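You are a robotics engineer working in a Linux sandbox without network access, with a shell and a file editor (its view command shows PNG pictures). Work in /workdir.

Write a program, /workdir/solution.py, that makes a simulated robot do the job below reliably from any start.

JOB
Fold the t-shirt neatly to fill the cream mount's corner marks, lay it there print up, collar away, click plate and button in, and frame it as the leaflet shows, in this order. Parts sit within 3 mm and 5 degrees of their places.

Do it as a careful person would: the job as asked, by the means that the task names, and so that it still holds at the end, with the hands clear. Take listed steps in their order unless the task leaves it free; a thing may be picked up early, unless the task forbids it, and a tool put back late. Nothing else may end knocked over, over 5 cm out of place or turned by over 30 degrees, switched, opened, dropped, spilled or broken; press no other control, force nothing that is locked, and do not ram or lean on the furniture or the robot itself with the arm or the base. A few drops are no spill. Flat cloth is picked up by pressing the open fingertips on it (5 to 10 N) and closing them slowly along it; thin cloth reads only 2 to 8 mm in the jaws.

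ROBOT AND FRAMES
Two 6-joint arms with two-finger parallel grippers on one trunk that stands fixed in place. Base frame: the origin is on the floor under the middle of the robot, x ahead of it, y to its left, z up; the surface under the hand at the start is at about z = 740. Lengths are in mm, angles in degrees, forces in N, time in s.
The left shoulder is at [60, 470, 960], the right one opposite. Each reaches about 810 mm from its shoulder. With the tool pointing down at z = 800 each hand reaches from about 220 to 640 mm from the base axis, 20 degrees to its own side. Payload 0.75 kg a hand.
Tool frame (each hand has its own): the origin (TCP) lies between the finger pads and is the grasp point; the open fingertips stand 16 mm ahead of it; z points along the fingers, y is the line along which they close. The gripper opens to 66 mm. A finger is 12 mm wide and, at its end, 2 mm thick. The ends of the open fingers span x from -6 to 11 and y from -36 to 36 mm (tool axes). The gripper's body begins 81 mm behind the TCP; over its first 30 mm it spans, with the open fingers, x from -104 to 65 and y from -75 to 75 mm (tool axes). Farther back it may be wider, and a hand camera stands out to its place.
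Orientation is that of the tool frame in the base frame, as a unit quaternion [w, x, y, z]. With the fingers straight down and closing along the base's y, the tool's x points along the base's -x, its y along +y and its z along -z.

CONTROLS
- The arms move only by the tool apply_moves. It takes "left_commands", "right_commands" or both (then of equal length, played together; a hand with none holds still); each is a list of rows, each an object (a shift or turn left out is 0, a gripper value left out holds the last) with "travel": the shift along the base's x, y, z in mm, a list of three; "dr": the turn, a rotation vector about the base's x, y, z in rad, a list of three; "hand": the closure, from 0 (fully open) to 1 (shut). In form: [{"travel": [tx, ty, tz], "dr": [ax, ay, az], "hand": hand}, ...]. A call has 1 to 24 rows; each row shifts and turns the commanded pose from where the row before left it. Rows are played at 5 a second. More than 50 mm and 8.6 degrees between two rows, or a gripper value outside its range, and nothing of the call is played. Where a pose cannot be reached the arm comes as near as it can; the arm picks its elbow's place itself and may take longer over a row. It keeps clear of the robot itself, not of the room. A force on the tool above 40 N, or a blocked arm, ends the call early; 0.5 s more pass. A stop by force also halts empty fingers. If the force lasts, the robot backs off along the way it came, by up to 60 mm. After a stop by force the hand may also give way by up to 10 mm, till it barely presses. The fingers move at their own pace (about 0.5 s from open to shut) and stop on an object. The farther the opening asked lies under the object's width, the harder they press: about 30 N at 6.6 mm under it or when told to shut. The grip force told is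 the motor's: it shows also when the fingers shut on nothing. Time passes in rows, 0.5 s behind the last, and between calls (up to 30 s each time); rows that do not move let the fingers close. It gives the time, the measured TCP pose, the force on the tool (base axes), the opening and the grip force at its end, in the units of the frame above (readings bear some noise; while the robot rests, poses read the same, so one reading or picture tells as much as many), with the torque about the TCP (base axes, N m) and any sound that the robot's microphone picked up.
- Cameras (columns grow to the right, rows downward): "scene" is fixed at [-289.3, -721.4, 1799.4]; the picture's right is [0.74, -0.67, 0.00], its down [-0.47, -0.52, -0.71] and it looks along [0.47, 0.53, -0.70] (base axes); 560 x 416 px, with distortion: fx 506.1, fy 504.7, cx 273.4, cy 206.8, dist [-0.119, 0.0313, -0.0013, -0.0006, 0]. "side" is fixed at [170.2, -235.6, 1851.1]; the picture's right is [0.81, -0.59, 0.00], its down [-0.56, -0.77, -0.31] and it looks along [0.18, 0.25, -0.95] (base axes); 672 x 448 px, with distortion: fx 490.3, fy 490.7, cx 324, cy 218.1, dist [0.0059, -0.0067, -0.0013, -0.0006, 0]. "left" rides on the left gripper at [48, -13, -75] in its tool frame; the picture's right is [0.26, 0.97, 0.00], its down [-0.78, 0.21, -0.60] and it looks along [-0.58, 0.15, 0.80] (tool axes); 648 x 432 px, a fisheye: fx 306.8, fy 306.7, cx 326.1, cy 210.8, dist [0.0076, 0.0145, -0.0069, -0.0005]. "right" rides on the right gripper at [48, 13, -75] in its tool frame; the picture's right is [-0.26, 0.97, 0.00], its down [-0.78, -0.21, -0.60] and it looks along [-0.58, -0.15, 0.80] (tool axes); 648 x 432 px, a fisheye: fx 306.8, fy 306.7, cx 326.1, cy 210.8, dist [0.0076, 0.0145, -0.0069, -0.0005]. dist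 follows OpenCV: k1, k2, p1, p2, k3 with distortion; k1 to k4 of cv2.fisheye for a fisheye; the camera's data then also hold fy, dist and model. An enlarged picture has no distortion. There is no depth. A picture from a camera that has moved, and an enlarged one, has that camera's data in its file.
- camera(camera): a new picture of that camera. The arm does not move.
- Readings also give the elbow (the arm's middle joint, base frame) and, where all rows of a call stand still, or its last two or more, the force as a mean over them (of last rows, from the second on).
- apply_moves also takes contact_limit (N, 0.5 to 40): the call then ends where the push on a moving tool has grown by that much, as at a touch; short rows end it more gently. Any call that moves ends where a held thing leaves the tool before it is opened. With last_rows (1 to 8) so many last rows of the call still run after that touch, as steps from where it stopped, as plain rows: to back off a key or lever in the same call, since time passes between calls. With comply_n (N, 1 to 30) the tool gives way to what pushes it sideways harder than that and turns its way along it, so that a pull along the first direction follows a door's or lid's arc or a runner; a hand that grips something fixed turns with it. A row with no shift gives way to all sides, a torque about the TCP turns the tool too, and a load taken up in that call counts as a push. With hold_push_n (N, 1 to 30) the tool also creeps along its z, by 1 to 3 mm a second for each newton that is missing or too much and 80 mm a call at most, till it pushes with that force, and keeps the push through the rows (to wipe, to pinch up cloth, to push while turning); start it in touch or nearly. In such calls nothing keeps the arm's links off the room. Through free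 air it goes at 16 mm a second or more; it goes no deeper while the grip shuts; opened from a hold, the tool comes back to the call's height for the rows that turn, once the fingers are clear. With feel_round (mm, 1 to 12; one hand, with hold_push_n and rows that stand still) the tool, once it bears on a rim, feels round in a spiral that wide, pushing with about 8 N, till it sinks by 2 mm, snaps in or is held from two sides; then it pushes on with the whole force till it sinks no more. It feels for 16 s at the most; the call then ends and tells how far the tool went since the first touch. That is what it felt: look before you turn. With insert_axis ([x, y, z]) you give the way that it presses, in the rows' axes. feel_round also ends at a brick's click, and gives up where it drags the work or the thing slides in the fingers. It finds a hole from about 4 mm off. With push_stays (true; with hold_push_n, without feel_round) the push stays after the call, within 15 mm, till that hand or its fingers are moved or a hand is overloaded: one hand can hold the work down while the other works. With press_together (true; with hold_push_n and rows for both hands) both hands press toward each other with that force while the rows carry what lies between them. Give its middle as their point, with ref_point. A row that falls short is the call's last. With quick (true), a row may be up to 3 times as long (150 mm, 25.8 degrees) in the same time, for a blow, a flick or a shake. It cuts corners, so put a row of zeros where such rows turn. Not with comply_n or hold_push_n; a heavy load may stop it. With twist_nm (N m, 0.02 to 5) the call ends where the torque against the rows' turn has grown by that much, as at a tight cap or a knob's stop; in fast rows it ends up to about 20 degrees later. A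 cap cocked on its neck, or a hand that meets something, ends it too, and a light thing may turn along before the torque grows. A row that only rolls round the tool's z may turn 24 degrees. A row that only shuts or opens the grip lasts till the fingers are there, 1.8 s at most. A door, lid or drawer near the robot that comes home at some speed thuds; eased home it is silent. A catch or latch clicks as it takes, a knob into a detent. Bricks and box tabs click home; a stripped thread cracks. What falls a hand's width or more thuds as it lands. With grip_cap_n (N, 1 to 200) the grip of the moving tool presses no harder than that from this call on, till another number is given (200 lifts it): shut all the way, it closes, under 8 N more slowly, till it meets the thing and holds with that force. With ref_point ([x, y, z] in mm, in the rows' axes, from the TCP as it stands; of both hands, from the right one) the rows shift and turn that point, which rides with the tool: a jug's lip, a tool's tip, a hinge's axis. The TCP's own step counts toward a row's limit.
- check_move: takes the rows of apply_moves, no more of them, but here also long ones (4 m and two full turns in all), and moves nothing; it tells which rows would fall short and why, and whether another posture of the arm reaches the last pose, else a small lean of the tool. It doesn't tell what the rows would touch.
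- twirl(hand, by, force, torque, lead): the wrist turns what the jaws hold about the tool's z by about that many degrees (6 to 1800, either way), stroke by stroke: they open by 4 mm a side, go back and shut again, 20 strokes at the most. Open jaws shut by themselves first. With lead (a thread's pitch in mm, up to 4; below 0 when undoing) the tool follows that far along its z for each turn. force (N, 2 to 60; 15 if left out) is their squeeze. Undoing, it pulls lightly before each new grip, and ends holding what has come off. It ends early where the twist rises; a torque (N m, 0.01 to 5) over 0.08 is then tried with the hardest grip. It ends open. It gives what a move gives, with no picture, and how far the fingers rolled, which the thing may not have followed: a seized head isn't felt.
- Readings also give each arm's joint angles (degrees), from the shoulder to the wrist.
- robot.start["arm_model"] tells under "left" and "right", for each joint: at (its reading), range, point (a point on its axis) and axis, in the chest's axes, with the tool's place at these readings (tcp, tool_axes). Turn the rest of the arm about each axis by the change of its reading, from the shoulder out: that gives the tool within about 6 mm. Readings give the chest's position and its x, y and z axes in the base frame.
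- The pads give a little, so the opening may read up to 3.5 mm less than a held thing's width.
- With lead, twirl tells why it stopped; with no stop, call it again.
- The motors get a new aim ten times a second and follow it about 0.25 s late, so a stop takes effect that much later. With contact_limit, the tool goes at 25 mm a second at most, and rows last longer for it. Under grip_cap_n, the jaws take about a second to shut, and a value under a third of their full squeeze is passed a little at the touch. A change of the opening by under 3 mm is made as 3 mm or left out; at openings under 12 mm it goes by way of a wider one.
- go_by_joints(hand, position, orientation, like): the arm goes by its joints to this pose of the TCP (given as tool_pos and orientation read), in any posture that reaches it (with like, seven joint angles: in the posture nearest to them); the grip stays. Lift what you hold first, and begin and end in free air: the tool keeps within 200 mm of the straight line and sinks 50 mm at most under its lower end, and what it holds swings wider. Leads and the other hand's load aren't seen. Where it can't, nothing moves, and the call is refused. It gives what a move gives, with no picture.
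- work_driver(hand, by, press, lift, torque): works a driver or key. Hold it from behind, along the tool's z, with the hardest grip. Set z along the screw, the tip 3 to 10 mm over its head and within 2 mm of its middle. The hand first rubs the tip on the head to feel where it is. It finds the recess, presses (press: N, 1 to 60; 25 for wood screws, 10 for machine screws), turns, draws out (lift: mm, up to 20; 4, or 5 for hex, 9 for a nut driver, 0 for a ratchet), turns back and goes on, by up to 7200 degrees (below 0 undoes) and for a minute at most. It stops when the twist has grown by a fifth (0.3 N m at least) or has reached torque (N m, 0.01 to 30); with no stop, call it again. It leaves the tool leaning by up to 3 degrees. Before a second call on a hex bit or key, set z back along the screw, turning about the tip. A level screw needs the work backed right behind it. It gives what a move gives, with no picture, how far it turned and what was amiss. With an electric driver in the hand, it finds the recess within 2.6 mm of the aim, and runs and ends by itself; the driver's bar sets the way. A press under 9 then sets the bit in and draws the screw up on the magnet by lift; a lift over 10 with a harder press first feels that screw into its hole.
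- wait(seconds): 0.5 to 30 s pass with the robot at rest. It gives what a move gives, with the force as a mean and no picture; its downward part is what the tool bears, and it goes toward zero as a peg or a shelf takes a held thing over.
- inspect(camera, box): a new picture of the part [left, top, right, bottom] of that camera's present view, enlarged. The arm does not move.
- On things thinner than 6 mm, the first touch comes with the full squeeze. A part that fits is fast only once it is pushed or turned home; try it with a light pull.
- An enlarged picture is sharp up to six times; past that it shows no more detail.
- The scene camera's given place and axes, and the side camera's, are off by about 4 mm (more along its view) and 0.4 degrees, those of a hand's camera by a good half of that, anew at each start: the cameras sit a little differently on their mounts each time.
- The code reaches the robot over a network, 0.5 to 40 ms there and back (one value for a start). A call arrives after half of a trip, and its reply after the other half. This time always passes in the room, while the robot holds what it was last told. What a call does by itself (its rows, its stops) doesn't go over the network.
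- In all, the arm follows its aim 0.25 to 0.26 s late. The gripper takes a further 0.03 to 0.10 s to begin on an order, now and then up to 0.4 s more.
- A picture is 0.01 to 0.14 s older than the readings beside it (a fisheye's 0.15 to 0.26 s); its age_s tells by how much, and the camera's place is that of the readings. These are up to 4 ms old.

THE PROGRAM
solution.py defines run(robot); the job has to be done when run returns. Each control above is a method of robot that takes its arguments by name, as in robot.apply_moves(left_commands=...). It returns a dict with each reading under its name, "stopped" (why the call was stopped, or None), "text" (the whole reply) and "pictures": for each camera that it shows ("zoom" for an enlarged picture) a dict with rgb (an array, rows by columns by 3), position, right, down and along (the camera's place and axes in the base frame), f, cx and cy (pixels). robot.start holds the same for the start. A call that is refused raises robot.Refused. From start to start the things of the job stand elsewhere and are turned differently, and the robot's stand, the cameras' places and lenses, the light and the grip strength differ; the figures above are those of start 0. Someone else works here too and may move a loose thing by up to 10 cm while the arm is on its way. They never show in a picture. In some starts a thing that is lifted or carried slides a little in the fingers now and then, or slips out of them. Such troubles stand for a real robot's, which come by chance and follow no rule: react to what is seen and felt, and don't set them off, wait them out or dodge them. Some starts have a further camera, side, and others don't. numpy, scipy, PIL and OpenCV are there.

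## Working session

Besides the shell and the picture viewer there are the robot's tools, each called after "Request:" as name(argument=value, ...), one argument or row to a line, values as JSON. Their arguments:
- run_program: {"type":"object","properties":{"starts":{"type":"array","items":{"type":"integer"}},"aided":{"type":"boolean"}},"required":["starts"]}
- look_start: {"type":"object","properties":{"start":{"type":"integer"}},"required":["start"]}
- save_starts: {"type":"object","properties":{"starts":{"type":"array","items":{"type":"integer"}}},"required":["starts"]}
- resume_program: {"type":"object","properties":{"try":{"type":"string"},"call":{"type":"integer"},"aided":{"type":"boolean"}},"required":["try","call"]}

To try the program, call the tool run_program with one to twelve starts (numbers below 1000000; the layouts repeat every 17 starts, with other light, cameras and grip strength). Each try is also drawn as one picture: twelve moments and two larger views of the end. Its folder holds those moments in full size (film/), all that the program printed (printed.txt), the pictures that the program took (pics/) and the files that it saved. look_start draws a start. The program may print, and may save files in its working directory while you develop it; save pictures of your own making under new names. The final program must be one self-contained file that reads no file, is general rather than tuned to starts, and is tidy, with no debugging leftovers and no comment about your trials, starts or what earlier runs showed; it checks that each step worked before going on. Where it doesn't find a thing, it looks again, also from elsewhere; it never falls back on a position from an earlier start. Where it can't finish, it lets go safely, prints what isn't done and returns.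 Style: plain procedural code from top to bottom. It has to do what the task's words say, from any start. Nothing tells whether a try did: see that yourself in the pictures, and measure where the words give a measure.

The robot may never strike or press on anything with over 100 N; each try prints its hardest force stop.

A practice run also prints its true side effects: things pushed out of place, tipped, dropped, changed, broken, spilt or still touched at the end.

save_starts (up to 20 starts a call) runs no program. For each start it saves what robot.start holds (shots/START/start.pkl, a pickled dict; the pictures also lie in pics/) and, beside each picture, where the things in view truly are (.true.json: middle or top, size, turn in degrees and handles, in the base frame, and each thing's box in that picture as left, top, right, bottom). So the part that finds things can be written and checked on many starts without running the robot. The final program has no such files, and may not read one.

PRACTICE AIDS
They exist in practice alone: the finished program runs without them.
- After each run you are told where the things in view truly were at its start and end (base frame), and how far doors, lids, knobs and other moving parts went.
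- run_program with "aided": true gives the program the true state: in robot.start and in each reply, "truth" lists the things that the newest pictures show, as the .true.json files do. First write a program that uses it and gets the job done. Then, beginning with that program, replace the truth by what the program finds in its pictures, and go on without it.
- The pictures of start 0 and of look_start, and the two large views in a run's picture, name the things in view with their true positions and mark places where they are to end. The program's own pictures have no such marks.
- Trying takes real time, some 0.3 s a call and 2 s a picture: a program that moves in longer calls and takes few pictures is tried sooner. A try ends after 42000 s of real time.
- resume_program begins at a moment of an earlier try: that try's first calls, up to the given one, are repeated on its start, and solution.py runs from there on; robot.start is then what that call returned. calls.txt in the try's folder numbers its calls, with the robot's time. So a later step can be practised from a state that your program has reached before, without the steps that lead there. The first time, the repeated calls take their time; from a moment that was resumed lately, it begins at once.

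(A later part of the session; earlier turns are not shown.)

```bash
cd /workdir; cat dev/p_4parts.py
```

```text
# ---------------------------------------------------------------- plate and button

IN_MOUNT = {'plate': [(-119, 20), (-119, -20)], 'button': [(119, 0)]}
IN_HOLDER = {'plate': [(-177, 55), (-177, 15)], 'button': [(-177, -65)]}
ON_TABLE = {'plate': (-60, -230), 'button': (-140, -170)}
WIDTH = {'plate': 20.0, 'button': 24.0}
GRIP_DEPTH = {'plate': 8.0, 'button': 9.5}
SPOT = {'plate': spot_label, 'button': spot_button}
CARRY = {'plate': PART_TOP + 36, 'button': PART_TOP + 50}
PAD_MIDDLE = 3.0


def hold_of(hand, thing):
    """A thing's pose as it rides with the hand."""
    tip, R = pose(hand)
    return SimpleNamespace(top=(thing.top - tip) @ R, R=R.T @ thing.R)


def bring(hold, top, R):
    """Fingertips and attitude that give the held thing this pose."""
    Q = R @ hold.R.T
    return top - Q @ hold.top, Q


def carried(hand, hold):
    tip, R = pose(hand)
    return SimpleNamespace(top=tip + R @ hold.top, R=R @ hold.R)


def swing_to(hand, tip, R, opening=None):
    """Goes to a pose, turning the wrist the way round that its range allows."""
    start, Q = S.aim[hand]
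    first, last = (nearest(angle_of(-each[:, 0]), bearing(hand, p), 360) for p, each in ((start, Q), (tip, R)))
    halfway = [way((start + tip) / 2, attitude((first + last) / 2), opening)] if abs(last - first) > 120 else []
    return go(hand, *halfway, way(tip, R, opening))


def seat(holes):
    """Where the top of a part is that sits in these holes."""
    return on_mount(*np.mean(holes, 0), BOARD + PART_HEIGHT)


def facing(place):
    """The yaw for handling the button: outward, but sideways near the shoulder, where the hand cannot lean outward."""
    return bearing('right', place) + 75 * (norm((place - shoulder('right'))[:2]) < 400)


def look_for(name):
    """Outline of a part on or round the mount, or None. After the fixed cameras the right hand's looks too."""
    centres = [on_mount(-40, y, PART_TOP) for y in (-180, 200, 500)]
    for camera in fixed_cameras():
        for centre in centres:
            line = SPOT[name](view(camera, centre, 220), centre, (200, 220))
            if line is not None:
                return line
    for centre in centres[:2]:
        outward = bearing('right', centre)
        go('right', way(level(centre - 50 * heading(outward), 980), attitude(outward), 66), way())
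        line = SPOT[name](picture('right'), centre, 220)
        if line is not None:
            return line
    stand_back('right')
    return None


def close_look(name, near):
    """An enlarged picture of a part by the right hand's camera and the part's outline in it, or None."""
    c = picture('right')
    line = SPOT[name](c, near, 130, 0.6)
    if line is None:
        return None
    near = box_round(line).middle
    c = enlarged('right', c, near, 42)
    line = SPOT[name](c, near, 42, 0.25)
    return None if line is None else (c, line)


def sight_part(name, near):
    """Pose of a part that lies under the right hand, or None. Over wood, only the rim of the button's top shows well."""
    seen = close_look(name, near)
    if seen is None or name == 'plate':
        return seen and sight_plate(*seen)
    c, line = seen
    for place in (seat(IN_MOUNT[name]), seat(IN_HOLDER[name])):
        away = angle_of(place - c['position'])
        part = fit_button(c, line, place, about_up(facing(place)), (2, 0.01), away + np.arange(-90, 91, 6))
        if norm((part.top - place)[:2]) < 3.5 and part.cost < 3:
            return part
    return sight_button(c, line, facing(line.mean(0)))


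def squared(hold):
    """A part's pose in the hand once the fingers' faces have squared it."""
    across = hold.R[:, 1]
    return SimpleNamespace(top=hold.top, R=turn(np.cross(across, vec(0, np.sign(across[1]), 0))) @ hold.R)


def sight_held(name, hold):
    """The part's pose in the right hand, measured anew if it shows. The fingers hide the button's sides."""
    guess = carried('right', hold)
    seen = close_look(name, guess.top)
    ends = angle_of(guess.R[:, 0]) + np.r_[-40:41:5, 140:221:5]
    part = seen and (sight_plate(*seen) if name == 'plate' else fit_button(*seen, guess.top, guess.R, (1.2, 0.07), ends))
    if not part or norm(part.top - guess.top) > 15:
        return hold
    say('held', name, hold.top, hold_of('right', part).top, np.degrees(rotvec(hold_of('right', part).R @ hold.R.T)), true_part(name, part))
    return squared(hold_of('right', part))


def grip_attitude(name, part):
    """Fingers closing across the part, and leaning part of the way with one that has tipped."""
    outward, yaw = bearing('right', part.top), angle_of(part.R[:, 0])
    if name == 'button':
        yaw = np.clip(nearest(yaw, outward, 360), outward - 165, outward + 165)
        R = attitude(yaw, (11 - 0.8 * tilt_of(part)) * heading(yaw))
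    else:
        R = attitude(nearest(yaw, outward), -np.clip(tilt_of(part) - 8, 0, 30) * unit(level(part.R[:, 2], 0)))
    return within_reach('right', part.top - 10 * UP, R)


def holds_part(name):
    return abs(gap('right') - WIDTH[name] + 1) < 3.5


def hover_over(name):
    """Brings the right hand over a part, following it if it is moved. Gives its pose, or None."""
    line = look_for(name)
    if line is None:
        return None
    top, yaw = long_way(line)
    part = SimpleNamespace(top=top, R=about_up(yaw if name == 'plate' else facing(top)))
    for _ in range(4):
        over, R = part.top, grip_attitude(name, part)
        go('right', way(level(aim_of('right'), max(aim_of('right')[2], 820))))
        swing_to('right', over - 62 * R[:, 2], R, 40)
        go('right', way())
        part = sight_part(name, over)
        if part is None or norm((part.top - over)[:2]) < 20 and grip_attitude(name, part)[:, 0] @ R[:, 0] > 0.85:
            return part
    return None


def take_part(name):
    """Picks a part up with the right hand, closing gently so that it stays as it stands. Gives its pose in the hand, or None."""
    part = hover_over(name)
    if part is None:
        return None
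    say('part', name, part.top - S.mount, np.degrees(part.R[:2, 2]), round(angle_of(part.R[:, 0]), 1), true_part(name, part))
    R = grip_attitude(name, part)
    tip = part.top - (GRIP_DEPTH[name] + V['deeper']) * part.R[:, 2] - PAD_MIDDLE * R[:, 0]
    go('right', way(tip - 45 * R[:, 2], R, WIDTH[name] + 12))
    home_in('right', tip - 17 * R[:, 2], R, 1.0)
    go('right', way(aim_of('right') + 17 * R[:, 2], speed=45), way())
    say('down', (tip_of('right') - tip) @ R)
    go('right', way(opening=0), way(rows=5), grip_cap_n=V['cap'])
    go('right', way(rows=3), grip_cap_n=200)
    hold = squared(hold_of('right', part))
    if holds_part(name):
        go('right', way(aim_of('right') + 12 * UP, speed=40), way(level(aim_of('right'), CARRY[name]), speed=100), way())
    if holds_part(name):
        return sight_held(name, hold)
    say('MISSED', gap('right'))
    go('right', way(opening=45), way(aim_of('right') + 60 * UP))
    return None


def standing(name, hold, place):
    """The part's axes for standing at a place; on the mount the plate's words run along the near edge."""
    if name == 'button':
        return about_up(facing(place))
    return about_up(nearest(-90, angle_of(carried('right', hold).R[:, 0]), 360 if norm(place - seat(IN_MOUNT[name])) < 20 else 180))


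def carry_part(name, tip, R):
    """Carries the held part over to a pose. False if it is lost on the way."""
    return (go('right', way(level(aim_of('right'), CARRY[name]))) and swing_to('right', level(tip, CARRY[name]), R)
            and go('right', way(tip), way()) and holds_part(name))


def leave_part(name):
    go('right', way(opening=WIDTH[name] + 2), way(opening=WIDTH[name] + 11, rows=2), way(),
       way(aim_of('right') + 14 * UP, speed=60), way(aim_of('right') + 48 * UP, speed=120), way(opening=40))


def put_down(name, hold):
    """Stands the held part on the table, to the right of the mount."""
    place = on_mount(*ON_TABLE[name], PART_TOP)
    tip, R = bring(hold, place, standing(name, hold, place))
    if carry_part(name, tip + 15 * UP, R):
        home_in('right', tip + 4 * UP, R, 2)
        go('right', way(aim_of('right') - 5.5 * UP, speed=15), way(rows=2))
        say('stood', (tip_of('right') - tip))
    leave_part(name)


def peck(tip, R):
    """Presses the held part lightly down at a place. Gives the height that the fingertips come to."""
    home_in('right', tip + 3.5 * UP, R)
    at = tip_of('right')
    go('right', way(aim_of('right') - 3.5 * UP, speed=18), way(aim_of('right') - 9 * UP, push=V['peck'], rows=3), way(push=V['peck']))
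    say('try', (at - S.goal)[:2], tip_of('right') - S.goal, S.clicks)
    return tip_of('right')[2]


def set_in(name, hold, holes):
    """Feels the held part's pegs into their holes and leaves it there. False if they did not go in."""
    place = seat(holes) + PEG * UP
    for _ in range(2):
        tip, R = bring(hold, place, standing(name, hold, place))
        hole = max((on_mount(*each) for each in holes), key=lambda each: each @ R[:, 0])
        if not carry_part(name, tip + level(hole - place - 41 * R[:, 0], 10), R):
            return False
        hold, seen = sight_held(name, hold), find_hole(picture('right'), hole)
        say('hole', None if seen is None else (seen - hole)[:2])
        tip, R = bring(hold, place if seen is None else place + seen - hole, standing(name, hold, place))
        S.goal = tip.copy()
        tip[2] = peck(tip + vec(0, 7, 0), R) + 0.5
        for radius, count in ((0, 1), (1.4, 6), (2.7, 12)):
            for angle in np.arange(count) * 360 / count:
                sunk = tip[2] - peck(tip + radius * heading(angle), R)
                if not holds_part(name):
                    return False
                if sunk > 3.2:
                    go('right', way(tip_of('right')))
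                    leave_part(name)
                    return True
    return False


def sits_in(name, holes):
    """Where the part's top is, if the right hand's camera shows it upright in these holes; else None."""
    place = seat(holes)
    part = sight_part(name, place)
    say('placed', name, part and (part.top - place, round(tilt_of(part), 1), round(angle_of(part.R[:, 0]), 1), round(getattr(part, 'cost', 0), 1), true_part(name, part)))
    if part and norm((part.top - place)[:2]) < 3.5 and part.top[2] < place[2] + 4.5 and tilt_of(part) < 14:
        return level(part.top, place[2])
    return None


def bring_to(name, holes):
    """Takes a part from where it lies and sets it into some holes. False if that went wrong."""
    hold = take_part(name)
    if hold and set_in(name, hold, holes):
        return True
    if hold and holds_part(name):
        put_down(name, hold)
    return False


def park_part(name):
    """Gets a part out of the shirt's way, into the peg holder. False if it is not to be seen."""
    for _ in range(5):
        line = look_for(name)
        if line is None:
            return False
        x, y, _ = line.mean(0) - S.mount
        if y < -170 or y < -108 and x < -90 or y < 45 and x < -160:
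            return True
        if bring_to(name, IN_HOLDER[name]):
            sits_in(name, IN_HOLDER[name])
        stand_back('right')
    raise Stuck('the %s could not be put aside' % name)


def press_home(top, clicks):
    """Presses on a part with the shut fingertips, harder each time, till it has clicked."""
    R = S.aim['right'][1]
    tip = top - PAD_MIDDLE * level(R[:, 0], 0)
    for push in (17, 23, 29):
        go('right', way(tip + 16 * UP, opening=0))
        home_in('right', tip + 6 * UP, R, 1.5)
        go('right', way(aim_of('right') - 6 * UP, speed=30), way(push=push, rows=5), way(push=push, rows=3), way(rows=2))
        say('pressed', push, tip_of('right') - tip, S.clicks - clicks)
        if S.clicks > clicks:
            break
    go('right', way(tip + 20 * UP, speed=100), way(tip + 45 * UP, opening=40), way())


def click_in(name):
    for _ in range(5):
        clicks = S.clicks
        top = sits_in(name, IN_MOUNT[name]) if bring_to(name, IN_MOUNT[name]) else None
        if top is not None:
            press_home(top, clicks)
            if S.clicks > clicks and sits_in(name, IN_MOUNT[name]) is not None:
                return stand_back('right')
        stand_back('right')
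    raise Stuck('the %s did not click in' % name)
```

```bash
cd /workdir; cat dev/p_1vision.py dev/p_2calib.py
```

```text
# ---------------------------------------------------------------- cameras

def project(c, points):
    d = np.asarray(points, float) - c['position']
    x, y, z = d @ c['right'], d @ c['down'], d @ c['along']
    k = c.get('dist')
    if c.get('model') == 'fisheye':
        r = np.maximum(np.hypot(x, y), 1e-9)
        t = np.minimum(np.arctan2(r, z), 1.5)
        g = t * (1 + k[0] * t ** 2 + k[1] * t ** 4 + k[2] * t ** 6 + k[3] * t ** 8) / r
        u, v = x * g, y * g
    else:
        z = np.maximum(z, 1e-3)
        u, v = x / z, y / z
        if k is not None:
            r2 = np.minimum(u * u + v * v, 1.5)
            g = 1 + k[0] * r2 + k[1] * r2 ** 2 + k[4] * r2 ** 3
            u, v = (u * g + 2 * k[2] * u * v + k[3] * (r2 + 2 * u * u),
                    v * g + k[2] * (r2 + 2 * v * v) + 2 * k[3] * u * v)
    return np.stack([c['f'] * u + c['cx'], c.get('fy', c['f']) * v + c['cy']], -1)


def sample(image, uv, border=np.nan):
    flat = np.asarray(uv, np.float32).reshape(len(uv), -1, 2)
    values = cv2.remap(image, flat[..., 0], flat[..., 1], cv2.INTER_LINEAR, borderValue=border)
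    return values.reshape(uv.shape[:-1] + image.shape[2:])


def moved(c, x):
    R = turn(x[3:])
    return {**c, 'position': c['position'] + x[:3], **{k: R @ c[k] for k in ('right', 'down', 'along')}}


def tint_of(c):
    """Gains that give the table its usual green in a camera's pictures."""
    rgb = chart(c, vec(450, 0, TABLE), (200, 450), 4.0).rgb
    red, warm = hues(rgb)
    table = (abs(warm - red - 0.36) < 0.2) & (rgb[..., 1] > 50) & (rgb.max(-1) < 240)
    return np.exp([-np.median(np.r_[red[table] + 0.2, 0]), 0, np.median(np.r_[warm[table] - 0.15, 0])])


def corrected(name, c):
    """A picture without its colour cast and with its camera at the calibrated pose."""
    x = S.lens_error[name]
    if name in HANDS:
        p, R = read_pose(name)
        x = np.r_[R @ x[:3], R @ x[3:]] + arm_effects(name, p, R, c['position']) @ S.arm_error[name]
    if c['rgb'] is not None:
        c = {**c, 'rgb': np.where(c['rgb'] < 254, np.minimum(c['rgb'] * S.tint[name] + 0.5, 255), 255).astype(np.uint8)}
    return moved(c, x)


def picture(name):
    return corrected(name, robot.camera(camera=name)['pictures'][name])


def enlarged(name, c, centre, half):
    """An enlarged picture of a level square, from the camera that c describes."""
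    size = vec(*S.cameras[name]['size'])
    uv = project(c, centre + half * vec([1, 1, 0], [1, -1, 0], [-1, 1, 0], [-1, -1, 0]))
    box = np.r_[np.clip(uv.min(0), 0, size - 40), np.clip(uv.max(0), 40, size)]
    return corrected(name, robot.inspect(camera=name, box=[int(v) for v in box])['pictures']['zoom'])


def fixed_cameras():
    """Names of the fixed cameras; first the overhead one, which looks down most steeply."""
    return sorted(set(S.cameras) - set(HANDS), key=lambda name: S.cameras[name]['along'][2])


def view(name, centre, half):
    return enlarged(name, corrected(name, S.cameras[name]), centre, half)


def chart(c, centre, half, step=1.0, yaw=0.0):
    """The picture as seen from above on the level of centre; rows go along the yaw, columns to its left."""
    s, t = (np.arange(-h, h + step / 2, step) for h in np.broadcast_to(half, 2))
    points = centre + np.stack(np.meshgrid(s, t, [0.0], indexing='ij'), -1)[:, :, 0] @ about_up(yaw).T
    return SimpleNamespace(rgb=sample(c['rgb'], project(c, points), 0), points=points, step=step)


def hues(rgb):
    """Logarithms of red over green and of green over blue."""
    v = np.log(cv2.blur(rgb.astype(np.float32), (3, 3)) + 2)
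    return v[..., 0] - v[..., 1], v[..., 1] - v[..., 2]


def yellow(rgb):
    red, warm = hues(rgb)
    return (red > -0.07) & (warm - 0.7 * red > 0.42) & (rgb.max(-1) > 40)


def green(rgb):
    red, warm = hues(rgb)
    return (warm - red > 0.19) & (red < -0.04)


def blue(rgb):
    return (hues(rgb)[1] < -0.15) & (rgb[..., 2] > 30)


def white(rgb):
    red, warm = hues(rgb)
    return (abs(warm - red) < 0.19) & (abs(red) < 0.12) & (rgb[..., 1] > 70)


def pale(rgb):
    red, warm = hues(rgb)
    return (red > -0.08) & (red < 0.25) & (abs(warm - 0.7 * red - 0.1) < 0.3) & (rgb[..., 1] > 0.45 * np.percentile(rgb[..., 1], 99))


def disc(n):
    return cv2.getStructuringElement(cv2.MORPH_ELLIPSE, (int(n) | 1, int(n) | 1))


def opened(mask, n):
    return cv2.morphologyEx(mask.astype(np.uint8), cv2.MORPH_OPEN, disc(n)) > 0


def closed(mask, n):
    return cv2.morphologyEx(mask.astype(np.uint8), cv2.MORPH_CLOSE, disc(n)) > 0


def outlines(m, mask):
    """Outlines of the patches of a mask on a chart, in the base frame, the largest first."""
    found = cv2.findContours(mask.astype(np.uint8), cv2.RETR_LIST, cv2.CHAIN_APPROX_NONE)[0]
    return [m.points[line[:, 0, 1], line[:, 0, 0]] for line in sorted(found, key=cv2.contourArea, reverse=True)]


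def area(line):
    return cv2.contourArea(line[:, :2].astype(np.float32))


def box_round(line, toward=0.0):
    """The tightest rectangle round an outline: middle, yaw (the one nearest to toward), length and width."""
    yaw = nearest(cv2.minAreaRect(line[:, :2].astype(np.float32))[2], toward, 90)
    local = line @ about_up(yaw)
    length, width = np.ptp(local[:, :2], axis=0)
    return SimpleNamespace(middle=about_up(yaw) @ (local.min(0) + local.max(0)) / 2, yaw=yaw, length=length, width=width)


def off_box(half):
    return lambda q: (abs(q[:, :2]) - half).max(1)


def fit_solid(views, distance, height, top, R, spreads, scale):
    """Pose of an upright prism whose silhouette fits the outlines seen from each eye, and the outlines' misses.

    distance tells how far points lie outside its cross-section; spreads, how far off the first guess may be.
    """
    eyes = np.vstack([np.broadcast_to(eye, line.shape) for eye, line in views])
    rays = np.vstack([line for _, line in views]) - eyes

    def misses(x, use):
        Q = turn(x[3:]) @ R
        start, ahead = (eyes[use] - top - x[:3]) @ Q, rays[use] @ Q
        return np.min([distance(start - ahead * (start[:, 2:] + depth) / ahead[:, 2:])
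                       for depth in np.linspace(0, height, 7 if height else 1)], 0)

    def softened(y, use, tolerance):
        off = misses(y, use)
        return np.r_[np.sign(off) * np.sqrt(np.log1p((off / tolerance) ** 2) * 30 / max(len(off), 1)) * tolerance / scale, y / spreads]

    x, every = np.zeros(6), slice(None)
    for tolerance in (4 * scale, 2 * scale, scale):
        x = least_squares(softened, x, args=(abs(misses(x, every)) < 5 * tolerance, tolerance), x_scale=spreads, ftol=1e-4).x
    return SimpleNamespace(top=top + x[:3], R=turn(x[3:]) @ R, misses=abs(misses(x, every)))


# ---------------------------------------------------------------- the mount, and calibration by it

MOUNT = vec(135, 95)
MARKS = vec(90, 76.2)


def on_mount(x, y, z=BOARD):
    return level(S.mount + vec(x, y, 0), z)


def spot_mount(c, centre, half):
    """Middle of the pale rectangle of the mount's size, or None."""
    m = chart(c, centre, half, 4.0)
    mask = pale(m.rgb).astype(np.float32)
    inner, outer = (tuple(int(v) for v in (MOUNT[::-1] + rim) / 2) for rim in (0, 20))
    inside, whole = (cv2.boxFilter(mask, -1, k, normalize=False, borderType=cv2.BORDER_CONSTANT) for k in (inner, outer))
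    score = inside / np.prod(inner) - (whole - inside) / (np.prod(outer) - np.prod(inner))
    return m.points[np.unravel_index(score.argmax(), score.shape)] if score.max() > 0.55 else None


def mount_lines():
    """Points along the mount's edges and corner marks, the ways across them, and which lie on marks."""
    points, across, marks = [], [], []
    for corner in vec([1, 1], [-1, 1], [-1, -1], [1, -1]):
        for axis in np.eye(2):
            along = corner * axis[::-1]
            for half, inward, mark in ((MOUNT, np.linspace(6, MOUNT @ abs(along) - 4, 12), False),
                                       (MARKS, np.linspace(4, 13, 4), True)):
                points += [on_mount(*(corner * half - along * s)) for s in inward]
                across += len(inward) * [np.r_[corner * axis, 0]]
                marks += len(inward) * [mark]
    return np.array(points), np.array(across), np.array(marks)


def sight_mount(c, x=np.zeros(6), reaches=(16, 8, 5, 3, 3)):
    """How far a picture's camera stands off its pose, judged by the mount, and the covariance of that; or None."""
    shade = cv2.GaussianBlur(c['rgb'][..., 0].astype(np.float32), (0, 0), 0.7)
    shade[cv2.dilate(opened(c['rgb'].max(2) < 62, 11).astype(np.uint8), disc(7)) > 0] = np.nan
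    points, across, marks = mount_lines()
    index = np.arange(len(points))
    for reach in reaches:
        seen = moved(c, x)
        uv = project(seen, points)
        normal = (project(seen, points + np.cross(across, UP)) - uv)[:, ::-1] * (1, -1)
        normal *= np.sign(((project(seen, points + across) - uv) * normal).sum(1, keepdims=True))
        normal /= np.maximum(np.linalg.norm(normal, axis=1, keepdims=True), 1e-9)
        s = np.arange(-reach - 3, reach + 3.1, 0.5)
        probe = sample(shade, uv[:, None] + s[:, None] * normal[:, None])
        score = np.nan_to_num(np.where(marks[:, None], np.minimum(probe[:, :-12], probe[:, 12:]) - probe[:, 6:-6],
                                       probe[:, 4:-8] - probe[:, 8:-4]))
        k = np.clip(score.argmax(1), 1, score.shape[1] - 2)
        before, peak, after = (score[index, k + i] for i in (-1, 0, 1))
        found = uv + normal * (s[k + 6] + 0.25 * np.clip((before - after) / (before - 2 * peak + after - 1e-6), -2, 2))[:, None]
        use = (peak > 20) & (~marks | (reach < 6))

        def misses(y):
            return np.r_[((project(moved(c, y), points[use]) - found[use]) * normal[use]).sum(1), y[:3] / 60, y[3:] / 0.3]

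        fit = least_squares(misses, x, loss='cauchy', f_scale=reach / 6, x_scale=[1, 1, 1, 0.005, 0.005, 0.005])
        x = fit.x
    good = abs(fit.fun[:-6]) < 0.7
    if good.sum() < 60 or marks[use][good].sum() < 6:
        return None
    return x, 0.5 ** 2 * np.linalg.inv(fit.jac.T @ fit.jac + 1e-9 * np.eye(6))


def sight_mount_afar(c):
    """The same for a camera that may be some degrees off."""
    found = spot_mount(c, S.mount, 330)
    if found is None:
        return None
    return sight_mount(c, np.r_[0, 0, 0, np.cross(unit(found - c['position']), unit(S.mount - c['position']))])


def sight_fingers(hand, pictures):
    """Shift of a hand's camera in tool axes, judged by where the open fingers' corners show; or None."""
    c, (p, R) = pictures[-1], read_pose(hand)
    shade = np.max([each['rgb'][..., 1] for each in pictures], 0).astype(np.float32)
    corners = p + vec([8.7, gap(hand) / 2 + 1, TIP], [8.7, -gap(hand) / 2 - 1, TIP]) @ R.T
    window = np.stack(np.meshgrid(*2 * [np.arange(-26, 26, 0.25)]), -1)
    found = []
    for corner in corners:
        uv = project(c, corner)
        ahead = window @ unit(project(c, corner + R @ vec(1, 0, 1)) - uv)
        patch = sample(shade, uv + window, 0)
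        dark = opened(patch < (np.percentile(patch, 5) + np.percentile(patch[ahead > 5], 15)) / 2, 5)
        if not dark.any():
            return None
        found.append(uv + window[dark & (ahead > ahead[dark].max() - 0.5)].mean(0))
    fit = least_squares(lambda x: np.r_[(project(c, corners - R @ x) - found).ravel(), x / 10], np.zeros(3))
    return fit.x if abs(fit.fun).max() < 1.5 and norm(fit.x) < 9 else None


def sightings_by(hand, stands):
    """Sightings of the mount by a hand's camera, each with what the unknown errors would add to it."""
    sightings, pictures = [], []
    for tip in stands:
        if len(sightings) == 3:
            break
        go(hand, way(tip, attitude(angle_of(S.mount - tip)), 66), way())
        c, (p, R) = picture(hand), read_pose(hand)
        pictures.append(c)
        sighting = sight_mount_afar(c)
        if sighting is not None:
            effects = np.c_[np.kron(np.eye(2), R), arm_effects(hand, p, R, c['position'])]
            sightings.append((hand, 1, effects, sighting[0], sighting[1] + np.diag(np.repeat([0.6, 0.0025], 3) ** 2)))
    if len(sightings) < 2:
        raise Stuck('the %s hand could not be calibrated on the mount' % hand)
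    shift = sight_fingers(hand, pictures)
    if shift is not None:
        sightings.append((hand, 0, np.eye(3, 15), shift, 0.7 ** 2 * np.eye(3)))
    return sightings


def solve_errors(sightings):
    """Finds the mount's place and the errors of cameras and joints that explain the sightings best."""
    spreads = {'mount': vec(30, 30)}
    for name in S.cameras:
        spreads[name] = (np.repeat([2.5, 0.004, 0.015, 0.005, 0.04, 6], [3, 3, 1, 2, 3, 3]) if name in HANDS
                         else np.repeat([5, 0.008], 3))
    ends = dict(zip(spreads, np.cumsum([len(v) for v in spreads.values()])))
    columns = {name: slice(ends[name] - len(spreads[name]), ends[name]) for name in spreads}
    weight = np.diag(np.concatenate(list(spreads.values())) ** -2.0)
    pull = np.zeros(len(weight))
    for name, by_mount, effects, x, covariance in sightings:
        A = np.zeros((len(x), len(weight)))
        A[:, columns['mount']] = -by_mount * np.eye(len(x), 2)
        A[:, columns[name]] = effects
        weight += A.T @ np.linalg.solve(covariance, A)
        pull += A.T @ np.linalg.solve(covariance, x)
    errors = np.linalg.solve(weight, pull)
    S.mount = S.mount + np.r_[errors[:2], 0]
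    for name in S.cameras:
        S.lens_error[name] = errors[columns[name]][:6]
    for h in HANDS:
        S.arm_error[h] = errors[columns[h]][6:]
        take_stand(h)


def clearance(hand, tip, points):
    """How far an arm keeps from the overhead camera's lines of sight to some points."""
    elbow, wrist, _ = posture(hand, tip, attitude())
    eye = S.cameras[fixed_cameras()[0]]['position']
    arm = np.vstack([np.linspace(a, b, 8) for a, b in ((shoulder(hand), elbow), (elbow, wrist), (wrist, tip))])
    return np.linalg.norm(np.cross((arm - eye)[:, None], [unit(p - eye) for p in points]), axis=2).min()


def rest(hand):
    """The waypoint where a hand is out of the overhead camera's way, above all to the place being watched."""
    table = [vec(x, y, TABLE) for x in (250, 420, 600) for y in range(-450, 301, 75)]
    watched = [S.watched + vec(x, y, 0) for x in (-170, 0, 170) for y in (-170, 0, 170)]
    stands = ((170, 640, 1040), (70, 680, 1040), (260, 850, 950), (70, 910, 950), (330, 600, 1000), (480, 680, 950), (380, 880, 950))
    tip = max((vec(x, y * SIDE[hand], z) for x, y, z in stands),
              key=lambda each: min(clearance(hand, each, table), 85) + 4 * min(clearance(hand, each, watched), 75))
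    return way(tip, attitude(bearing(hand, tip) - 27 * SIDE[hand]))


def stand_back(*hands):
    move([{h: way(level(aim_of(h), max(aim_of(h)[2], 860))) for h in hands}, {h: rest(h) for h in hands}])


def calibrate():
    S.watched = vec(470, -250, TABLE)
    go_both([rest(h) for h in HANDS], [way(), way()])
    for name in 2 * fixed_cameras():
        S.mount = spot_mount(picture(name), vec(480, -100, BOARD), (340, 700))
        if S.mount is not None:
            break
    else:
        raise Stuck('the mount was not found')
    sightings = []
    for name in fixed_cameras():
        sighting = sight_mount_afar(view(name, S.mount, 200))
        if sighting is not None:
            sightings.append((name, 1, np.eye(6), *sighting))
    y = max(S.mount[1] + 300, -60)
    stands = {'right': [on_mount(-150, 0, 920), on_mount(-20, -110, 930), vec(420, y - 100, 960)],
              'left': [vec(370, y, 990), vec(470, y + 10, 930), vec(330, y - 60, 920)]}
    for h in ('right', 'left'):
        sightings += sightings_by(h, stands[h] + [tip + 70 * UP for tip in stands[h]])
        go(h, rest(h))
    solve_errors(sightings)
```

```bash
cd /workdir; cat dev/p_3things.py dev/p_5frame.py dev/p_8run.py
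```

```text
# ---------------------------------------------------------------- finding things

FRAME, FRAME_WALL, FRAME_HEIGHT = vec(150.5, 110.5), 13.6, 48.0
FRAME_TOP = TABLE + FRAME_HEIGHT
LABEL, BUTTON_RADIUS, PART_HEIGHT, PEG = vec(30, 8), 12.0, 10.0, 7.0
PART_TOP = TABLE + PEG + PART_HEIGHT
LYING, HELD = vec(8, 8, 0.1, 0.001, 0.001, 0.05), vec(8, 8, 8, 0.05, 0.05, 0.05)


def spot_frame(c, centre, half):
    """Rough pose of the frame as it lies on the table, or None."""
    top, foot = (chart(c, level(centre, z), half, 4.0) for z in (FRAME_TOP - 3, TABLE + 3))
    walls = (white(top.rgb) & white(foot.rgb)).astype(np.float32)
    grid = np.stack(np.meshgrid(*2 * [np.arange(-200, 201, 4.0)], [0.0], indexing='ij'), -1).reshape(-1, 3)
    best, found = 0.3, None
    for yaw in range(-90, 90, 3):
        off = off_box(FRAME)(grid @ about_up(yaw)).reshape(101, 101) + FRAME_WALL / 2
        on, beside = (cv2.filter2D(walls, -1, band / band.sum(), borderType=cv2.BORDER_CONSTANT)
                      for band in (abs(off) < 6, abs(abs(off) - 14) < 5))
        score = on - beside
        if score.max() > best:
            best = score.max()
            found = SimpleNamespace(top=level(top.points[np.unravel_index(score.argmax(), score.shape)], FRAME_TOP), R=about_up(yaw))
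    return found


def sight_frame(cameras, guess, spreads):
    """The frame's pose, refined on its outline against the table, or None."""
    views = []
    for name in cameras:
        c = view(name, guess.top, 215)
        m = chart(c, guess.top - 24 * UP, FRAME + 45, 0.7, angle_of(guess.R[:, 0]))
        lit = cv2.erode((m.rgb.max(-1) > 45).astype(np.uint8), disc(7))
        table = closed(opened(green(m.rgb), 3), 3)
        edge = table ^ np.roll(table, 1, 0) | table ^ np.roll(table, 1, 1)
        views.append((c['position'], m.points[edge & (lit > 0)][::4]))
    fit = fit_solid(views, off_box(FRAME), FRAME_HEIGHT, guess.top, guess.R, spreads, 0.5)
    return fit if (fit.misses < 1.2).sum() > 110 * len(views) else None


def lying_frame(name, guess):
    """The frame's pose where it lies, or None. Over the mount it may lie askew."""
    if abs(guess.top - S.mount)[1] < MOUNT[1] + abs(guess.R[1, :2]) @ FRAME:
        return sight_frame(fixed_cameras(), guess, HELD)
    return sight_frame([name], guess, LYING)


def find_frame(near=None):
    for name in 2 * fixed_cameras():
        found = near and lying_frame(name, near)
        if not found:
            guess = spot_frame(picture(name), on_mount(-20, 300), (260, 620))
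            found = guess and lying_frame(name, guess)
        if found:
            return found
    raise Stuck('the frame was not found')


def spot_button(c, centre, half, step=1.0):
    """Outline of the blue button, or None."""
    m = chart(c, centre, half, step)
    lines = [line for line in outlines(m, opened(closed(blue(m.rgb), 3 / step), 8 / step))
             if max(220, 1.4 * np.linalg.norm(line - line.mean(0), axis=1).max() ** 2) < area(line) < 1000]
    return min(lines, key=lambda line: norm(line.mean(0) - centre), default=None)


def spot_label(c, centre, half, step=1.0):
    """Outline of the plate's bright label within its dark rim, or None."""
    m = chart(c, centre, half, step)
    red = m.rgb[..., 0]
    brightest, coloured = cv2.dilate(red, disc(max(3 / step, 7))), ~green(m.rgb) & (red > 55)
    for share in (0.6, 0.75, 0.85, 0.45):
        for line in outlines(m, coloured & (red > share * brightest)):
            if 450 < area(line) < 1150:
                box = box_round(line)
                width, length = sorted((box.length, box.width))
                if abs(length - 2 * LABEL[0]) < 6 and 9 < width < 19 and area(line) > 0.8 * length * width:
                    return line
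    return None


def long_way(line):
    box = box_round(line)
    return box.middle, box.yaw + 90 * (box.width > box.length)


def sight_plate(c, line):
    """Pose of the plate's top from its label's outline, its first axis the way that the words run."""
    middle, yaw = long_way(line)
    fit = min((fit_solid([(c['position'], line[::3])], off_box(LABEL), 0, middle, about_up(yaw) @ turn([roll, 0, 0]),
                         vec(5, 5, 5, 0.4, 0.1, 0.2), 0.2) for roll in (-0.5, 0, 0.5)),
              key=lambda each: np.minimum(each.misses, 0.5).mean())
    s, t = np.arange(-21, 21.1, 0.25), np.arange(-1.5, 1.6, 0.25)
    shade = sample(c['rgb'][..., 0].astype(np.float32),
                   project(c, fit.top + s[:, None, None] * fit.R[:, 0] + t[:, None] * fit.R[:, 1]), 0).mean(1)
    first_gap, last_gap = (shade[abs(s - at) < 0.9].mean() / shade[abs(abs(s - at) - 2.8) < 1.3].mean() for at in (-17, 17))
    if last_gap > first_gap:
        fit.R = fit.R @ about_up(180)
    say('words', round(abs(first_gap - last_gap), 2))
    return fit


def fit_button(c, line, top, R, spreads, angles=range(0, 360, 6)):
    """Pose of the button's top whose silhouette touches an outline's tangents in some directions.

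    spreads tells how far off the guess may be in height and in the turn about its second axis.
    """
    ways = np.array([heading(angle) for angle in angles])
    touch = line[(line @ ways.T).argmax(0)]
    normals = np.cross(np.cross(UP, ways), c['position'] - touch)
    normals /= np.linalg.norm(normals, axis=1, keepdims=True)

    def misses(x):
        axis = R @ vec(np.sin(x[3]), 0, np.cos(x[3]))
        slope = normals @ axis
        extent = (BUTTON_RADIUS - 1) * np.sqrt(1 - slope ** 2) + (PART_HEIGHT / 2 - 1) * abs(slope) + 1
        off = ((touch - top - x[:3] + PART_HEIGHT / 2 * axis) * normals).sum(1) - extent
        return np.r_[np.sign(off) * np.sqrt(np.log1p((off / 0.25) ** 2) * 12 / len(off)), x[2:] / spreads]

    fit = least_squares(misses, np.r_[(touch.mean(0) - top)[:2], 0, 0], x_scale=[1, 1, 1, 0.05], ftol=1e-4)
    return SimpleNamespace(top=top + fit.x[:3], R=R @ turn([0, fit.x[3], 0]), cost=fit.cost)


def sight_button(c, line, yaw):
    """Pose of a button that stands on its peg or has tipped; its first axis is this yaw or the way that it leans."""
    middle = level(line.mean(0), PART_TOP)
    upright = fit_button(c, line, middle, about_up(yaw), (4, 0.01))
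    tipped = min((fit_button(c, line, middle - 4 * UP, about_up(angle) @ turn([0, 0.56, 0]), (4, 0.02)) for angle in range(0, 360, 15)),
                 key=lambda each: each.cost)
    say('costs', round(upright.cost, 2), round(tipped.cost, 2))
    return tipped if tipped.cost < 0.7 * upright.cost - 0.2 else upright


def tilt_of(thing):
    return float(np.degrees(np.arccos(min(thing.R[2, 2], 1))))


def find_hole(c, place):
    """The peg hole near where it is expected, or None."""
    m = chart(c, place, 11, 0.2)
    red = m.rgb[..., 0]
    dots = [line.mean(0) for line in outlines(m, red < 0.55 * np.percentile(red, 70))
            if 9 < area(line) < 30 and np.ptp(line, axis=0).max() < 7]
    return min(dots, key=lambda dot: norm(dot - place), default=None)


# ---------------------------------------------------------------- the frame

def frame_grip(hand, frame):
    """Where and how to grip a long wall, so that the hand faces ahead once that wall is on its own side."""
    sides = [sign * frame.R[:, 1] for sign in (1, -1)]
    out = min(sides, key=lambda side: abs(norm((frame.top + FRAME[1] * side - shoulder(hand))[:2]) - 400) - 300 * SIDE[hand] * side[1])
    return frame.top + (FRAME[1] - FRAME_WALL / 2) * out - 22 * UP, attitude(angle_of(out) - 90 * SIDE[hand]), out


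def holds_frame(hand):
    return abs(gap(hand) - FRAME_WALL) < 4


def take_frame(hand, frame):
    """Grips the frame by a long wall. Gives its pose in the hand, its second axis toward that wall; or None."""
    tip, R, out = frame_grip(hand, frame)
    go(hand, way(level(aim_of(hand), max(aim_of(hand)[2], 870))))
    swing_to(hand, tip + 70 * UP, R, 44)
    frame = find_frame(frame)
    if norm(frame_grip(hand, frame)[0] - tip) > 8:
        return None
    go(hand, way(tip + 35 * UP, opening=30 if norm((tip - S.mount)[:2]) < 160 else 44))
    settle(hand, within=2.5, degrees=1.5)
    if not (go(hand, way(tip, speed=100), way(), way(opening=0, rows=3), way()) and holds_frame(hand)):
        return None
    frame = lying_frame(fixed_cameras()[0], frame) or frame
    say('frame', hand, frame.top, round(angle_of(frame.R[:, 0]), 1), round(tilt_of(frame), 1))
    if frame.R[:, 1] @ out < 0:
        frame.R = frame.R @ about_up(180)
    return hold_of(hand, frame)


def square_for(hand):
    """The frame's axes with its long walls along x and the held one on the hand's own side."""
    return about_up(90 - 90 * SIDE[hand])


def carry_frame(hand, hold, middle, lift):
    """Carries the held frame to above a place and turns it square. False if that went wrong."""
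    now = carried(hand, hold)
    first = angle_of(now.R[:, 0])
    last = nearest(angle_of(square_for(hand)[:, 0]), first, 360)
    ways = [way(*bring(hold, level(now.top, FRAME_TOP + lift), about_up(first)), speed=120)]
    for s in np.linspace(0, 1, 3 + int(abs(last - first) / 12))[1:]:
        top = level(now.top + s * (2 - s) * (middle - now.top), FRAME_TOP + lift)
        ways.append(way(*bring(hold, top, about_up(first + s * s * (last - first))), speed=150))
    return go(hand, *ways, way()) and holds_frame(hand)


def leave_frame(hand):
    go(hand, way(), way(opening=max(S.opening[hand], 26), rows=2), way(), way(aim_of(hand) + 30 * UP, speed=80))
    stand_back(hand)


def shift_frame(frame, middle):
    """Moves the frame to another place on the table with the left hand."""
    hold = take_frame('left', frame)
    if hold:
        carry_frame('left', hold, middle, 22)
        now = carried('left', hold)
        if holds_frame('left'):
            tip, R = bring(hold, level(now.top, FRAME_TOP), about_up(angle_of(now.R[:, 0])))
            go('left', way(tip + 10 * UP, R, speed=150), way(tip - 2 * UP, speed=50))
    leave_frame('left')


def lower_frame(hold):
    """Lines the held frame up with the mount by sight and lets it down round it, feeling about if it catches."""
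    def at(lift, shift=0 * UP, **options):
        return way(*bring(hold, on_mount(0, 0, FRAME_TOP + lift) + shift, square_for('right')), **options)

    for lift in (50, 30, 16):
        go('right', at(lift, speed=80))
        settle('right', within=1, degrees=0.4)
        if not holds_frame('right'):
            return
        seen = sight_frame(fixed_cameras(), carried('right', hold), HELD)
        say('air', lift, seen and (seen.top - S.mount, seen.top - carried('right', hold).top, np.degrees(rotvec(seen.R @ square_for('right').T))))
        hold = hold_of('right', seen) if seen else hold
    go('right', at(14, speed=80))
    settle('right', within=0.7, degrees=0.3, rounds=5)
    go('right', at(-2, speed=30), way())
    for radius in (2.5, 5):
        say('down', carried('right', hold).top - S.mount, np.degrees(rotvec(carried('right', hold).R @ square_for('right').T)))
        if carried('right', hold).top[2] < FRAME_TOP + 3.5:
            break
        go('right', *[at(1, radius * heading(angle), rows=2) for angle in range(0, 361, 45)], at(-2, rows=2), way())


def frame_sits(frame):
    say('sits', frame.top - S.mount, round(tilt_of(frame), 1), round(nearest(angle_of(frame.R[:, 0]), 0), 1))
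    return norm((frame.top - S.mount)[:2]) < 4.5 and frame.top[2] < FRAME_TOP + 3.2 and abs(nearest(angle_of(frame.R[:, 0]), 0)) < 3


def set_frame():
    """Sets the frame round the mount; the left hand brings it within the right one's reach first."""
    relay, near = vec(min(S.mount[0] - 10, 490), max(S.mount[1] + 235, 0), 0), None
    for _ in range(9):
        frame = find_frame(near)
        if frame_sits(frame):
            return
        near = None
        if norm((frame_grip('right', frame)[0] - shoulder('right'))[:2]) > 600:
            shift_frame(frame, relay)
            continue
        hold = take_frame('right', frame)
        if hold and carry_frame('right', hold, S.mount, 68):
            lower_frame(hold)
            near = SimpleNamespace(top=on_mount(0, 0, FRAME_TOP), R=np.eye(3))
        leave_frame('right')
    raise Stuck('the frame does not sit round the mount')


# ---------------------------------------------------------------- the job

def let_go():
    """Sets down whatever the hands still hold and takes them out of the way."""
    for h in HANDS:
        if S.opening[h] == 0 and gap(h) > 0.8:
            go(h, way(level(aim_of(h), TABLE + 10), speed=100), contact_limit=8)
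        go(h, way(opening=max(gap(h) + 12, 30), rows=3))
    stand_back(*HANDS)


def run(given):
    begin(given)
    to_do = ['fold the shirt', 'lay it on the mount', 'click the plate in', 'click the button in', 'set the frame']
    try:
        calibrate()
        packet = fold_shirt()
        to_do.pop(0)
        lay_on_mount(packet)
        to_do.pop(0)
        for name in ('plate', 'button'):
            click_in(name)
            to_do.pop(0)
        set_frame()
        print('Done.')
    except (Stuck, robot.Refused) as trouble:
        print('Not done: %s (%s).' % (', '.join(to_do), trouble))
        let_go()
```

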